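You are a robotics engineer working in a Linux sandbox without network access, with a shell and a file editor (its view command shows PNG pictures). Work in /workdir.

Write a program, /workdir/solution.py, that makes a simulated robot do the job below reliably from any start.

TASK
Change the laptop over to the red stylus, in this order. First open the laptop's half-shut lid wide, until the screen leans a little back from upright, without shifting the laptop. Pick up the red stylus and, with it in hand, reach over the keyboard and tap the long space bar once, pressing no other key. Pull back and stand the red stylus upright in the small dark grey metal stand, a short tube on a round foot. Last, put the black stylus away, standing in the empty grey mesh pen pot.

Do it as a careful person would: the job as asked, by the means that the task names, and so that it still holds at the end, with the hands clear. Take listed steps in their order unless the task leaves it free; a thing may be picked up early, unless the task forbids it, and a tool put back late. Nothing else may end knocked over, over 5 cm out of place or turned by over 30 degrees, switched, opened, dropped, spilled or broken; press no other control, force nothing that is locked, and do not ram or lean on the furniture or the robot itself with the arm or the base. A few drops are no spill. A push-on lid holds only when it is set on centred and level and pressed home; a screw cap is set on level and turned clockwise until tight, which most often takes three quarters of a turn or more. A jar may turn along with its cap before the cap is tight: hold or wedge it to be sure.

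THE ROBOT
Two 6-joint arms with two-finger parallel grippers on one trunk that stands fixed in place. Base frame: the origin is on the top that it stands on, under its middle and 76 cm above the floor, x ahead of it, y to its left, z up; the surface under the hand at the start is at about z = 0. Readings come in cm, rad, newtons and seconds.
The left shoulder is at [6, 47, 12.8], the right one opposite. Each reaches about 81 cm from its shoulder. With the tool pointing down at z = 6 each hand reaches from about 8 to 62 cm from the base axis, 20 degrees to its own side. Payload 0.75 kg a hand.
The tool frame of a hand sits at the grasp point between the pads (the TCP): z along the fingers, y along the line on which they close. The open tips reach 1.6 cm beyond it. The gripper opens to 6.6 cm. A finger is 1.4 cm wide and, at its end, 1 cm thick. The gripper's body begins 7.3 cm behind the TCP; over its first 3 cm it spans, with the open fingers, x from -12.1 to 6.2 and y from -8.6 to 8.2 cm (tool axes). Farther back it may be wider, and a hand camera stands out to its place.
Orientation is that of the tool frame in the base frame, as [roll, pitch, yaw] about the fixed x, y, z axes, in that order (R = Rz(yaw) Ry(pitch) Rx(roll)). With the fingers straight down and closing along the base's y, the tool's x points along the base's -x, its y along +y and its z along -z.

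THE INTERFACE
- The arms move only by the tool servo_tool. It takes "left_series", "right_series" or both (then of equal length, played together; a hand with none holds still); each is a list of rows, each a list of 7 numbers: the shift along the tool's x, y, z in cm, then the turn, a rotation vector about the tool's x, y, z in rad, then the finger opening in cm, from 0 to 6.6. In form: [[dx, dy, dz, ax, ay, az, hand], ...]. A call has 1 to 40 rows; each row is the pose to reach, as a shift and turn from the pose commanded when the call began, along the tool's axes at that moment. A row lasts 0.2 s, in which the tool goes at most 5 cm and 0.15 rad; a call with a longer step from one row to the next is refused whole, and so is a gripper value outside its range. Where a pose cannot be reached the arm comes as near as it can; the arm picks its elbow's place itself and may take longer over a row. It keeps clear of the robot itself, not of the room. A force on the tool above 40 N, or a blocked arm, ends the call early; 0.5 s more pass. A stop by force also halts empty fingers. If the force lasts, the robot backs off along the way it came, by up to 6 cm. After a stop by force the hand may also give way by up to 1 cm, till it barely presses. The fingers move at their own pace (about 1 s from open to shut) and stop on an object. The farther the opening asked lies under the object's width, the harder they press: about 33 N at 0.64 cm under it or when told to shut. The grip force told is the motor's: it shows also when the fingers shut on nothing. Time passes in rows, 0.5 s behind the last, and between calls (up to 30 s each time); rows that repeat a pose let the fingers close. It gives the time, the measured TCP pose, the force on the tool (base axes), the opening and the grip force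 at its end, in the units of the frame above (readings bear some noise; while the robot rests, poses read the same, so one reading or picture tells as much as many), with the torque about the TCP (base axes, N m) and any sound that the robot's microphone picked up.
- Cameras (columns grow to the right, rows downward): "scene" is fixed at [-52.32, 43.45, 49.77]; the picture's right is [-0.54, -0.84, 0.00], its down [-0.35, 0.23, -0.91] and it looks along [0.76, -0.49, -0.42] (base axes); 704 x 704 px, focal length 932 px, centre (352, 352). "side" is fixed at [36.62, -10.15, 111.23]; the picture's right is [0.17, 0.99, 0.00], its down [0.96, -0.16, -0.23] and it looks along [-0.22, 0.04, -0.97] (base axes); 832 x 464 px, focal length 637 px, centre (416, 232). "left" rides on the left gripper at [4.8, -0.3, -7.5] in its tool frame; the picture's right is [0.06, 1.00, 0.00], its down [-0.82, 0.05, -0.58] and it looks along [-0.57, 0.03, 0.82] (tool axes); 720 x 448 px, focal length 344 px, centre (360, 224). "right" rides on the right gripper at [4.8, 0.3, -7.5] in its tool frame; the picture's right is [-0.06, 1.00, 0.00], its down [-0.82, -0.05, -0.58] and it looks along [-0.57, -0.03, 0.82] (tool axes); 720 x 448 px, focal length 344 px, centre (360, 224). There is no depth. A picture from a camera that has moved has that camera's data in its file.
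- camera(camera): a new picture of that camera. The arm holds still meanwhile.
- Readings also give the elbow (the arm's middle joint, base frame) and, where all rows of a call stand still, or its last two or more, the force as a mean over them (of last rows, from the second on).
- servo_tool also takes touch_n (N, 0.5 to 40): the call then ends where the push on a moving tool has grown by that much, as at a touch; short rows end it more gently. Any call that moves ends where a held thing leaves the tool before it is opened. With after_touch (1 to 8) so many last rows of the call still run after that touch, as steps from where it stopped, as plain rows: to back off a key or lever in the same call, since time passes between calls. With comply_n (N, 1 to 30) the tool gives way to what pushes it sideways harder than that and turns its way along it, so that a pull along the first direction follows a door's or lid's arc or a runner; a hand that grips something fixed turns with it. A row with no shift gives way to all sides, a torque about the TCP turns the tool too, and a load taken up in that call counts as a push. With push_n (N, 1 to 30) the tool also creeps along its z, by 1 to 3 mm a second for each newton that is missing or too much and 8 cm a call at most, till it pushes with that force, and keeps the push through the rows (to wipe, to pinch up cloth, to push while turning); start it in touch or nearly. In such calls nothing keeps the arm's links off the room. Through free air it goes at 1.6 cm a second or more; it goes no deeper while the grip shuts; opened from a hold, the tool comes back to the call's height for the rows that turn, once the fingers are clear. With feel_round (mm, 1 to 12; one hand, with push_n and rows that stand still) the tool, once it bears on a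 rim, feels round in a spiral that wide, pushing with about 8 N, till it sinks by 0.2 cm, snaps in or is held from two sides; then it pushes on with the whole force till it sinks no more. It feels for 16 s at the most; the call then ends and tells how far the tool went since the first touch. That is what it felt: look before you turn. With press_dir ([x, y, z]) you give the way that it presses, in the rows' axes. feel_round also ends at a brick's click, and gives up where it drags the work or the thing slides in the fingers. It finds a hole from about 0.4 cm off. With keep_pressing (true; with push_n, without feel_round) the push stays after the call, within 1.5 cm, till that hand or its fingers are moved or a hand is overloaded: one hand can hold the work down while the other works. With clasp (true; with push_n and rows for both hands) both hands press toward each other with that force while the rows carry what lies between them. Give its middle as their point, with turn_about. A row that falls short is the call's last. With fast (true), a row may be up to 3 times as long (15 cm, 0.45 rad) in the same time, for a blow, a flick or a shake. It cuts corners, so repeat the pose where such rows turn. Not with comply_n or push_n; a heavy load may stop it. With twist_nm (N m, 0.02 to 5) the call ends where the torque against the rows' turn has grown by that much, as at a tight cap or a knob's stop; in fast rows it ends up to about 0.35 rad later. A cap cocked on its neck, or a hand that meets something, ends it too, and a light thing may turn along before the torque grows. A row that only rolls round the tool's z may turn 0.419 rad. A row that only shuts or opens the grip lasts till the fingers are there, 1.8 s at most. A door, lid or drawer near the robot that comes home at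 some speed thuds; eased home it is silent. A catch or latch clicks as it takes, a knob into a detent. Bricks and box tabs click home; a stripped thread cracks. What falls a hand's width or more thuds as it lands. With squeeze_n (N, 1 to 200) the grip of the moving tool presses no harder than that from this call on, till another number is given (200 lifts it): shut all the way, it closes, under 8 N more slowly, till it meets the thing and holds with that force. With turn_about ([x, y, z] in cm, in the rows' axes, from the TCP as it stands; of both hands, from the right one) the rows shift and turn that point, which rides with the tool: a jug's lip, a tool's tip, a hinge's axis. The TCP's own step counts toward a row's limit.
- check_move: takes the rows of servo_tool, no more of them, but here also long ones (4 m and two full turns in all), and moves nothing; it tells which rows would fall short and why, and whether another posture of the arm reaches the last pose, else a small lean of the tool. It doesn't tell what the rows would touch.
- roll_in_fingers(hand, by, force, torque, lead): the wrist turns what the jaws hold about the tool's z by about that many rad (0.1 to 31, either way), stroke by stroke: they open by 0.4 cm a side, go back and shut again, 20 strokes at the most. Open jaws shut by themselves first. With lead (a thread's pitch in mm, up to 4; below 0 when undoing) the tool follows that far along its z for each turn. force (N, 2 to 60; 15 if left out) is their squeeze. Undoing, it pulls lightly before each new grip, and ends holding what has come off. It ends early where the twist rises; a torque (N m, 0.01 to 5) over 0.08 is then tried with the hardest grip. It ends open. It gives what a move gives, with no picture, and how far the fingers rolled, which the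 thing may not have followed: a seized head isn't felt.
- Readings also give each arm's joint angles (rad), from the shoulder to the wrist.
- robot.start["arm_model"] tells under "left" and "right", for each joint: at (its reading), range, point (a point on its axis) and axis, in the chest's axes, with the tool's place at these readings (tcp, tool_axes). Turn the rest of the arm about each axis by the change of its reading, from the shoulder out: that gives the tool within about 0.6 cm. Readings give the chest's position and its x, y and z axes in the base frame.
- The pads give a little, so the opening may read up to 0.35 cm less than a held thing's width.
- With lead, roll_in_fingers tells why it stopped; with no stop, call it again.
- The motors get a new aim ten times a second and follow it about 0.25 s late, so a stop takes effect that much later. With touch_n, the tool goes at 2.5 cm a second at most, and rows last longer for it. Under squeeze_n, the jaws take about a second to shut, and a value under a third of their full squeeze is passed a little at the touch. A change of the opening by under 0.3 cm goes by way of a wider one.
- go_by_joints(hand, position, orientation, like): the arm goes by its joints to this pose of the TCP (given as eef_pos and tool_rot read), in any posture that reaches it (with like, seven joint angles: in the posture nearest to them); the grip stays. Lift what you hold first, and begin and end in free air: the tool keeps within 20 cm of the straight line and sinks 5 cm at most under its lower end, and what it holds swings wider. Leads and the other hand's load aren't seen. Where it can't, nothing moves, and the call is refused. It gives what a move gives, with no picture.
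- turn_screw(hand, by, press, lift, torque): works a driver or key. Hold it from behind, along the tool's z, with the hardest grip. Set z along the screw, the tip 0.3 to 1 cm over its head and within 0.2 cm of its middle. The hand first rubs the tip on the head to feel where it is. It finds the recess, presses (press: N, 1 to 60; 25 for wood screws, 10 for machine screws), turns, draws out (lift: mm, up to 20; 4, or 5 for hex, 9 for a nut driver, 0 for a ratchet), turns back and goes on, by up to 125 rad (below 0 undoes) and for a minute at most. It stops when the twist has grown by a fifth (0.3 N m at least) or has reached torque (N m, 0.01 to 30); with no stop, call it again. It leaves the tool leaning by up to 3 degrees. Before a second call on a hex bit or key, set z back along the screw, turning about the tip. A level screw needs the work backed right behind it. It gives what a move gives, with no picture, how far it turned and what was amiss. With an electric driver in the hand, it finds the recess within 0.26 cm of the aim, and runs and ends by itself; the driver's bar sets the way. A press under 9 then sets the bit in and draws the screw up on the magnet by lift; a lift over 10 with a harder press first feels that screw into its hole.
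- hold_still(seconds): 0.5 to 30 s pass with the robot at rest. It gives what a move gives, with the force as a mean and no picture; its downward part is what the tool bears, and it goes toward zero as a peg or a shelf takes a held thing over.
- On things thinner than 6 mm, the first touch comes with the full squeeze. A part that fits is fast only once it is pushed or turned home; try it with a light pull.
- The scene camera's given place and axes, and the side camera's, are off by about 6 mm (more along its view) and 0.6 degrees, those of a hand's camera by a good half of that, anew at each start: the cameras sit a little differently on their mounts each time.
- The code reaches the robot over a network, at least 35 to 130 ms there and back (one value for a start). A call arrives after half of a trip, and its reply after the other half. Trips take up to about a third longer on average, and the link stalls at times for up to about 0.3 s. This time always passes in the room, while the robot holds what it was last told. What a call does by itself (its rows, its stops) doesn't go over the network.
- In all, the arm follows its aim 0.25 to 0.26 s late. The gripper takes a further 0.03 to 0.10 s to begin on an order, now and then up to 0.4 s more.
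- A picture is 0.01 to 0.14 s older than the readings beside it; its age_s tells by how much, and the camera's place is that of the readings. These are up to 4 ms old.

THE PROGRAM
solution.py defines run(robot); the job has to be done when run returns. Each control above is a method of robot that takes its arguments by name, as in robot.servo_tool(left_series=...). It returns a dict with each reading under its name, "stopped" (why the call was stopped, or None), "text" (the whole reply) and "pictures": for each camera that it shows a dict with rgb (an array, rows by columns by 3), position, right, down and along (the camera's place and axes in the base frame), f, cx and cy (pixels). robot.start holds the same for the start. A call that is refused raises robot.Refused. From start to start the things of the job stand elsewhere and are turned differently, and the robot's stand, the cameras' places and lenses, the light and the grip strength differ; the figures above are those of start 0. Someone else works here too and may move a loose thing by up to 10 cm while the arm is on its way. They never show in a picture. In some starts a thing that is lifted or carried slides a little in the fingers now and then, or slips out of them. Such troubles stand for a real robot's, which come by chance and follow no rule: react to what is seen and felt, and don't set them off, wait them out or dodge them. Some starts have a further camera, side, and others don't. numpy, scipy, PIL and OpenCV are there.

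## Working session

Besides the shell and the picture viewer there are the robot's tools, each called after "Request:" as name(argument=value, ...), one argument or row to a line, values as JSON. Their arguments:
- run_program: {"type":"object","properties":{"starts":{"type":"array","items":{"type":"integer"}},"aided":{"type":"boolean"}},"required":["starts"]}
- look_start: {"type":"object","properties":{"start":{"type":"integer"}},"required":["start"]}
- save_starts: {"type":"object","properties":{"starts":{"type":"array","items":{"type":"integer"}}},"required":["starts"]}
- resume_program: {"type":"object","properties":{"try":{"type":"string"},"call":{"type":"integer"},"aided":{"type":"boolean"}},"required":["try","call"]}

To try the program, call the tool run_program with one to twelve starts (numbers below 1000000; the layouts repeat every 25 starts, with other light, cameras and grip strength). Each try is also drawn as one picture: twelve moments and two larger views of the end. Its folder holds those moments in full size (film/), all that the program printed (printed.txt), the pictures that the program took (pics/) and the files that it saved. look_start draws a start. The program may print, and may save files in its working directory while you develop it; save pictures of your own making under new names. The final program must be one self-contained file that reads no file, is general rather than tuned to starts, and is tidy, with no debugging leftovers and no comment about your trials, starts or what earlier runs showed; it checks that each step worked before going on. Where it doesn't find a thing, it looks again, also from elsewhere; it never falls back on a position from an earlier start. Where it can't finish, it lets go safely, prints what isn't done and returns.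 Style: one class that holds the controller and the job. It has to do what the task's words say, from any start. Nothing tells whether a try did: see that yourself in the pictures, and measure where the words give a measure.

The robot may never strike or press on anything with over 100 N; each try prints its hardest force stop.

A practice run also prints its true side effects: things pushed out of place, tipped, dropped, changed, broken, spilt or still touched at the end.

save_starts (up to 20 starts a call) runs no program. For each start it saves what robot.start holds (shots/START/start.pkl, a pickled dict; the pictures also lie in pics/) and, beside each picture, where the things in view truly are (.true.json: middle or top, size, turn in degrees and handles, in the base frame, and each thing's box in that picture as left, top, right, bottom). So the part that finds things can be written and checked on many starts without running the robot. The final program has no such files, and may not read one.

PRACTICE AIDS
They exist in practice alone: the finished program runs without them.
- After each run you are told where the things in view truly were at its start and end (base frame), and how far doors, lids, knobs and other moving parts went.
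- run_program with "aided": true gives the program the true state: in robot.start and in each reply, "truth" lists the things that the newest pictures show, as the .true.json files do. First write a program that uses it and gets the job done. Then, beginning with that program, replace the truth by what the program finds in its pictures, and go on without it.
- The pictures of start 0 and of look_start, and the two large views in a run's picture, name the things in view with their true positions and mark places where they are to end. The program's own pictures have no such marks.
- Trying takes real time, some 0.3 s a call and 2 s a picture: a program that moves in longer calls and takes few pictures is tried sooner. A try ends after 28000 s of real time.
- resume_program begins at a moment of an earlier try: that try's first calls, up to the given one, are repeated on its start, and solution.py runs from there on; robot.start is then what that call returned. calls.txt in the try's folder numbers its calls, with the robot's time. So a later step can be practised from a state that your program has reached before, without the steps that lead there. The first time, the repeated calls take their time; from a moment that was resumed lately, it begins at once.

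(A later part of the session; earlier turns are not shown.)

View /tmp/a.png

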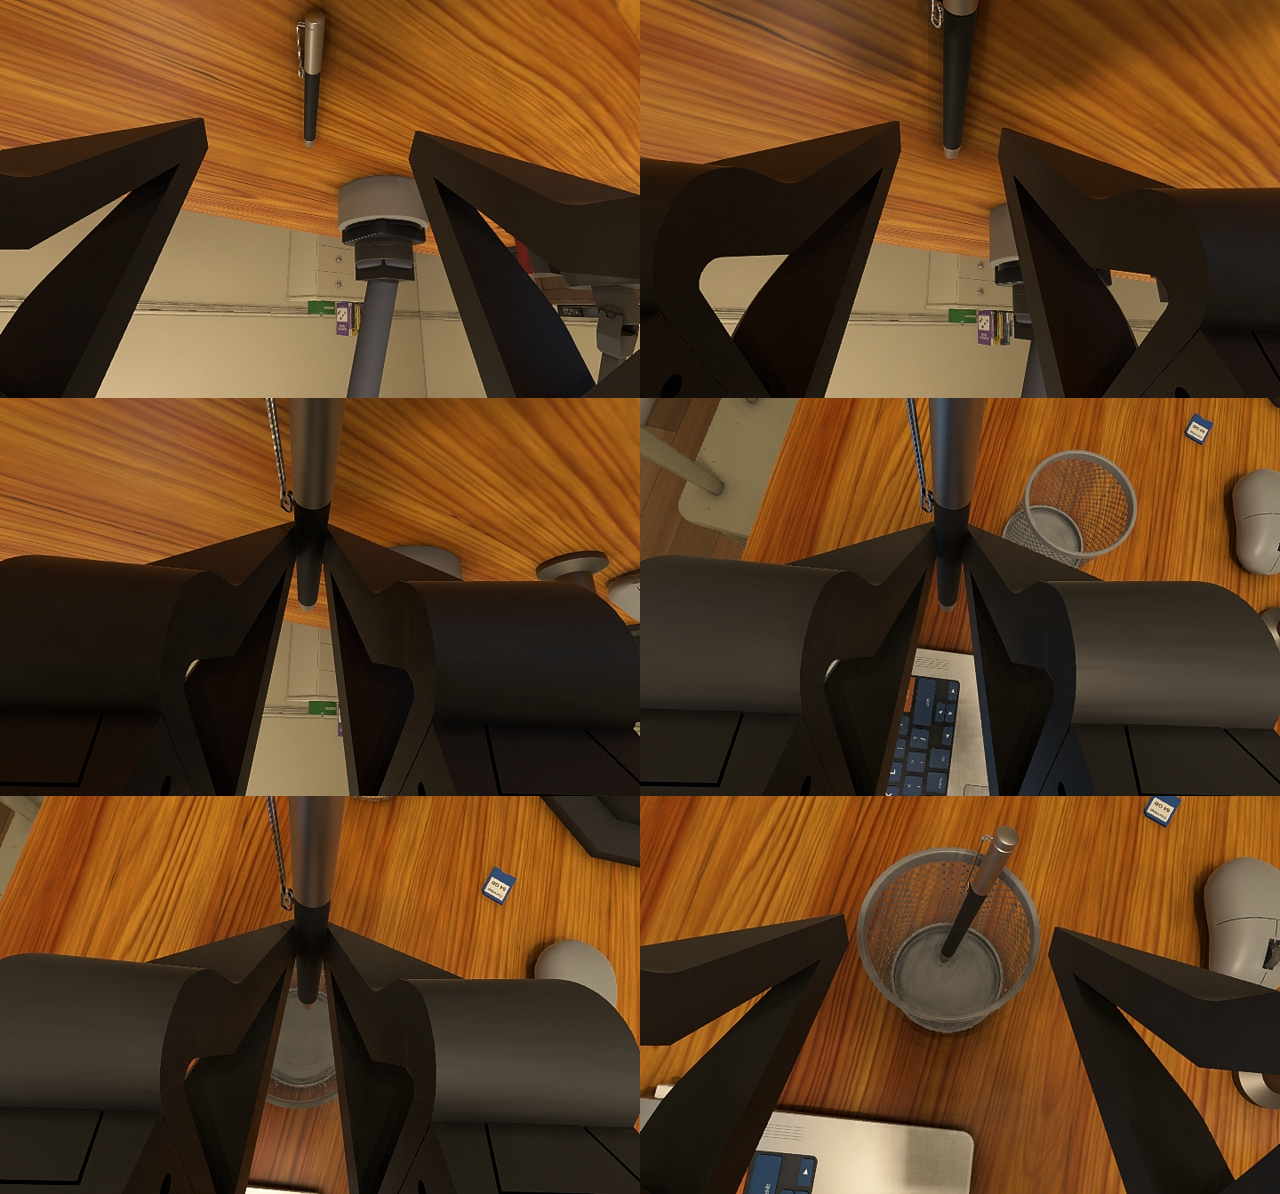

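```bash
cd /workdir && md5sum solution.py dev/final_036.py && wc -l solution.py && python -m py_compile solution.py && echo compiled && grep -nE "open\(|pickle|truth|np\.load|imread|imwrite|\.save\(|TODO|DEBUG|debug" solution.py; grep -nE "^class |^def |^import |^from " solution.py; ls
```

```text
de4371e59b9ee8ca978f0d7ad068bd08  solution.py
de4371e59b9ee8ca978f0d7ad068bd08  dev/final_036.py
1334 solution.py
compiled
7:import itertools
8:from functools import partial
10:import cv2
11:import numpy as np
12:from scipy import ndimage
13:from scipy.spatial.transform import Rotation
80:def turn(axis, angle):
87:def frame(rot=np.eye(3), pos=(0, 0, 0)):
95:def carry(pose, points):
100:def shifted(pose, shift):
104:def tool_pose(pos, heading, tilt):
109:def lying(place, height=0.0):
116:def lid_pose(laptop, angle):
121:def stylus_pose(tip, heading, dip):
126:def lying_stylus(place):
130:def grasp(tilt, behind, backward):
137:def choices(*values):
142:def unit(v):
146:def rod_distance(points, a, b):
152:def box_distance(points, pose, low, high):
158:def can_distance(points, middle, radius, height):
163:class StylusJob:
1333:def run(robot):
__pycache__
build.sh
dev
pics
runs
shots
solution.py
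src
start0
```

```bash
cd /workdir && grep -nE "#" solution.py | head -150; sed -n 1,60p solution.py
```

```text
18:# How often in a row a step may fail before the job is given up.
21:# The arm: upper arm (with its offset), forearm, wrist to TCP, and the posture to wait in.
25:# Where each joint rests against its aim after its angle has grown and after it has shrunk; more per cm of reach.
31:# The things. A stylus from its tip: end of the cone, start of the clip, start of the cap, length; its radius.
35:# The laptop in its own frame: origin under the middle of its base, x toward the hinge.
39:# The contrast along its outline from which a thing counts as found.
42:# The colour measure that marks each stylus's barrel.
46:# The angle to which the lid is pushed, and from which it counts as wide open.
48:# Ways to take a lying stylus: the fingers' tilt (degrees), how far behind its tip, and whether it points backward.
52:# The gripper in its tool frame. Balls are (x, y, z, radius); a finger's y counts from its pad.
55:# About where the hand's camera sits, and a line of its sight that passes the fingers and a held stylus.
66:# The robot's fixed parts as upright or leaning rods: (one end, other end, radius).
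70:# The part of the table that is searched (x and y ranges), and how tall other things on it may be.
74:# Survey poses of the left hand, mirrored for the right: TCP, heading and tilt (degrees).
174:        # Per arm: 6 joint offsets, tilt (2) and shift (3) of its foot, turn (3) and shift (3) of its camera.
187:    # ------------------------------------------------------------------ kinematics
237:    # ------------------------------------------------------------------ clearance
291:    # ------------------------------------------------------------------ motion
474:    # ------------------------------------------------------------------ pictures and calibration
649:    # ------------------------------------------------------------------ finding things
865:        # A cap that still ends where it did speaks against any change that would take its end elsewhere.
919:        # What stands freely is not much taller than it is wide.
999:    # ------------------------------------------------------------------ ways to do each step
1070:    # ------------------------------------------------------------------ handling a stylus
1226:    # ------------------------------------------------------------------ the steps
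"""Change the laptop over to the red stylus.

The arms' readings are off by some degrees, so the program first calibrates both arms and their
hand cameras on the grain of the table. All things are then found in hand pictures by fitting
their shapes, and looked at again just before they are touched. Lengths are in cm, angles in rad.
"""
import itertools
from functools import partial

import cv2
import numpy as np
from scipy import ndimage
from scipy.spatial.transform import Rotation

HANDS = ("left", "right")
OTHER = {"left": "right", "right": "left"}
X, Y, Z = np.eye(3)
# How often in a row a step may fail before the job is given up.
MOST_MISHAPS = 7

# The arm: upper arm (with its offset), forearm, wrist to TCP, and the posture to wait in.
ELBOW = np.array([5.955, 0.0, 30.0])
FOREARM, HAND = 30.0, 20.0
PARKED = np.array([0.0, -0.335, 1.585, 0.0, 1.9, 0.0])
# Where each joint rests against its aim after its angle has grown and after it has shrunk; more per cm of reach.
SLACK = np.array([[-2.5, -10, 0, -4, -4, -4], [3, 5, 15, 3, 4, 3]]) / 1000
SLACK_PER_REACH = np.array([[0, 0.33, 0, 0, 0, 0], [0, 0.85, 0, 0, 0, 0]]) / 1000
WIDE, AJAR, LOOSE = 6.6, 3.2, 2.0
HEADINGS = np.radians(np.arange(0, 360, 10))

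# The things. A stylus from its tip: end of the cone, start of the clip, start of the cap, length; its radius.
CONE, CLIP, CAP, STYLUS, BARREL = 1.45, 7.95, 8.7, 12.2, 0.46
STAND_FOOT, STAND_TUBE, STAND_HOLE, STAND_HEIGHT, STAND_FLOOR = 2.4, 1.0, 0.65, 5.0, 0.8
POT_RADIUS, POT_HEIGHT, POT_FLOOR = 4.0, 9.8, 0.4
# The laptop in its own frame: origin under the middle of its base, x toward the hinge.
DECK = np.array([11.4, 16.25, 1.0])
HINGE, LID, LID_FACE = np.array([11.05, 0.0, 0.9]), 22.5, 0.15
KEYBOARD, SPACE_BAR = np.array([[-1.3, -13.85], [9.75, 13.85]]), np.array([-0.33, 2.33, 1.15])
# The contrast along its outline from which a thing counts as found.
CLEAR_ENOUGH = {"laptop": 0.15, "lid": 0.05, "held": 0.15, "stowed": 0.28,
                "red": 0.3, "black": 0.3, "stand": 0.25, "pot": 0.48}
# The colour measure that marks each stylus's barrel.
COLOUR = {"red": "red", "black": "shade"}
HOLDER = {"red": "stand", "black": "pot"}
WORDS = {"laptop": "laptop", "red": "red stylus", "black": "black stylus", "stand": "stand", "pot": "pen pot"}
# The angle to which the lid is pushed, and from which it counts as wide open.
OPEN, OPEN_ENOUGH = np.radians([104, 100])
# Ways to take a lying stylus: the fingers' tilt (degrees), how far behind its tip, and whether it points backward.
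GRASPS = ([(tilt, 6.8, False) for tilt in (30, 35, 25, 40, 20, 5, -15)] + [(tilt, 6.8, True) for tilt in (20, 0, -25)]
          + [(35, 11.4, False), (50, 11.4, False), (-30, 11.4, True)])

# The gripper in its tool frame. Balls are (x, y, z, radius); a finger's y counts from its pad.
FINGER_END = np.array([[0.82, 0.0, 1.6], [-0.19, 0.0, 1.6]])
PAD = np.array([0.5, 0.0, 1.3])
# About where the hand's camera sits, and a line of its sight that passes the fingers and a held stylus.
CAMERA, SIGHT = np.array([4.8, 0.0, -7.5]), np.array([-0.35, 0.36, 1.0])
FINGER_HULL = np.array([[0.82, 0, 1.6], [-0.19, 0, 1.6], [0.82, 0.2, 1.6], [-0.19, 0.2, 1.6], [2.5, 0.35, -5],
                        [-3.8, 1.1, -5], [2.45, 3.3, -5], [1.8, 1.8, -2.5], [2.0, 0.4, -6.3], [0, 4.5, -6.3]])
FINGER_BALLS = np.array([[0.3, 0.2, 1.1, 0.55], [0.25, 0.3, 0.2, 0.85], [0.6, 0.5, -1.2, 0.9], [-0.4, 0.5, -1.2, 0.9],
                         [1.0, 0.8, -3.0, 1.1], [-0.9, 0.8, -3.0, 1.1], [1.8, 1.2, -5.2, 1.4], [-1.7, 1.2, -5.2, 1.4]])
```

```bash
cd /workdir && ls -d runs/036* && for d in runs/036*; do echo "== $d"; ls $d | tr '\n' ' '; echo; cat $d/printed.txt; done; sed -n 1226,1334p solution.py
```

```text
runs/036_start14208
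runs/036_start15309
runs/036_start16413
runs/036_start17506
runs/036_start18623
runs/036_start19700
runs/036_start20802
runs/036_start21904
runs/036_start23005
runs/036_start24115
runs/036_start25220
runs/036_start26324
== runs/036_start14208
calls.txt film film.png pics printed.txt solution.py 
All steps are done.
== runs/036_start15309
calls.txt film film.png pics printed.txt solution.py 
All steps are done.
== runs/036_start16413
calls.txt film film.png pics printed.txt solution.py 
All steps are done.
== runs/036_start17506
calls.txt film film.png pics printed.txt solution.py 
All steps are done.
== runs/036_start18623
calls.txt film film.png pics printed.txt solution.py 
All steps are done.
== runs/036_start19700
calls.txt film film.png pics printed.txt solution.py 
All steps are done.
== runs/036_start20802
calls.txt film film.png pics printed.txt solution.py 
All steps are done.
== runs/036_start21904
calls.txt film film.png pics printed.txt solution.py 
All steps are done.
== runs/036_start23005
calls.txt film film.png pics printed.txt solution.py 
All steps are done.
== runs/036_start24115
calls.txt film film.png pics printed.txt solution.py 
All steps are done.
== runs/036_start25220
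calls.txt film film.png pics printed.txt solution.py 
All steps are done.
== runs/036_start26324
calls.txt film film.png pics printed.txt solution.py 
All steps are done.
    # ------------------------------------------------------------------ the steps

    def find_things(self):
        """Calibrates the arms and finds the things of the job, the lid's angle and what else is in the way."""
        views = self.survey()
        lacking = [WORDS[name] for name in WORDS if not self.find(name, views) and name not in self.place]
        if lacking or not self.measure_lid(views, "|shade|"):
            raise RuntimeError("the pictures don't show the " + " and the ".join(lacking or ["lid"]))
        self.map_clutter(views)

    def push_lid(self):
        """Pushes the lid up along its arc with shut fingers."""
        first, options = self.lid, choices(np.radians([0, -15, 15, -30, 30]), np.radians([8, 2]), [0, -4, 4])
        paths, liking = self.lid_paths(first, OPEN, *options), -0.1 * abs(options[0]) - 0.005 * abs(options[2])
        self.lid = OPEN
        plans = [plan for hand in HANDS
                 for plan in zip(self.rate(hand, paths, 0, None, ("lid",)) + liking, itertools.repeat(hand), paths)]
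        self.lid = first
        plan = self.approach(plans)
        if plan is None:
            raise RuntimeError("no hand can reach the lid")
        _, hand, path = plan
        self.grip(hand, 0)
        self.settle(hand, path[0], PAD, (0.3, 0.3, 0.3))
        if not self.measure_lid([self.look(hand)], "shade") or abs(self.lid - first) > 0.04:
            self.missing = "laptop"
            raise RuntimeError("the lid isn't where it was")
        for part, angle in zip(np.array_split(path[1:-1], 4), np.linspace(first, OPEN, 5)[1:]):
            self.way_out = hand, shifted(part[-1], -6 * part[-1, :3, 2])
            if not self.glide(hand, *part, step=1.0, free=False):
                self.way_out = hand, shifted(self.tool(hand), -6 * part[-1, :3, 2])
                break
            self.lid = angle
        self.withdraw()

    def open_lid(self):
        """Opens the lid, then measures its angle from the side."""
        if self.lid < OPEN_ENOUGH:
            self.push_lid()
        hand = max(HANDS, key=lambda hand: abs(self.joints[hand] - PARKED).max())
        mirror, views = np.sign(self.shoulder[hand][1]), []
        side = lying(self.place["laptop"]) @ frame(pos=(HINGE[0] + 1, 12 * mirror, 8))
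        for swing in (0.3, 0.7):
            wanted = side[:3, :3] @ unit(np.array([swing, -mirror, -0.9]))
            views += self.look_at(side[:3, 3], 30, lambda sights: 5 * sights @ wanted, [hand])
        if not self.measure_lid(views, "shade") or self.lid < OPEN_ENOUGH:
            raise RuntimeError("the lid isn't seen to be wide open")

    def tap_space_bar(self):
        """One short stroke down and up; a deeper one follows only if the key wasn't heard."""
        for depth in (0.75, 1.05, 1.35):
            if self.tapped:
                break
            hand, (above, down, _) = self.bring("red", "laptop", self.tap_ways, self.stand_ways)
            try:
                self.heard = ""
                self.glide(hand, shifted(down, -depth * Z), above, step=(0.45, 2.5), free=False)
            finally:
                self.tapped = "click" in self.heard
            self.withdraw()
        if not self.tapped:
            raise RuntimeError("the space bar wasn't heard")

    def recover(self):
        """Gets clear after a mishap and finds again what has gone astray."""
        self.withdraw()
        if self.missing:
            self.search(self.missing)

    def attempt(self, words, *actions):
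        """Does actions in turn and tells whether they worked; if not, prints why."""
        try:
            for action in actions:
                action()
        except (RuntimeError, ValueError, self.robot.Refused) as trouble:
            print(f"Trying to {words}: {trouble}.")
            return False
        return True

    def let_go(self):
        """Lays down what is still held and takes both hands out of the way."""
        self.missing = None
        self.attempt("draw back", self.withdraw)
        for hand in HANDS:
            if self.held[hand] is not None:
                self.attempt("lay the stylus down", partial(self.lay, hand, ()))
        for hand in HANDS:
            self.attempt(f"park the {hand} arm", self.withdraw, partial(self.park, hand))

    def run(self):
        """Does the steps in their order, each as often as it takes, and prints what is left undone."""
        steps = {"find the things": self.find_things,
                 "open the lid": self.open_lid,
                 "tap the space bar": self.tap_space_bar,
                 "stand the red stylus in the stand": partial(self.stow, "red", self.stand_ways),
                 "put the black stylus in the pen pot": partial(self.stow, "black", self.pot_ways)}
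        while steps and self.mishaps < MOST_MISHAPS:
            words, step = next(iter(steps.items()))
            if self.attempt(words, self.recover, step):
                del steps[words]
                self.mishaps = 0
            else:
                self.mishaps += 1
        self.let_go()
        print("Not done: " + "; ".join(steps) + "." if steps else "All steps are done.")


def run(robot):
    StylusJob(robot).run()
```

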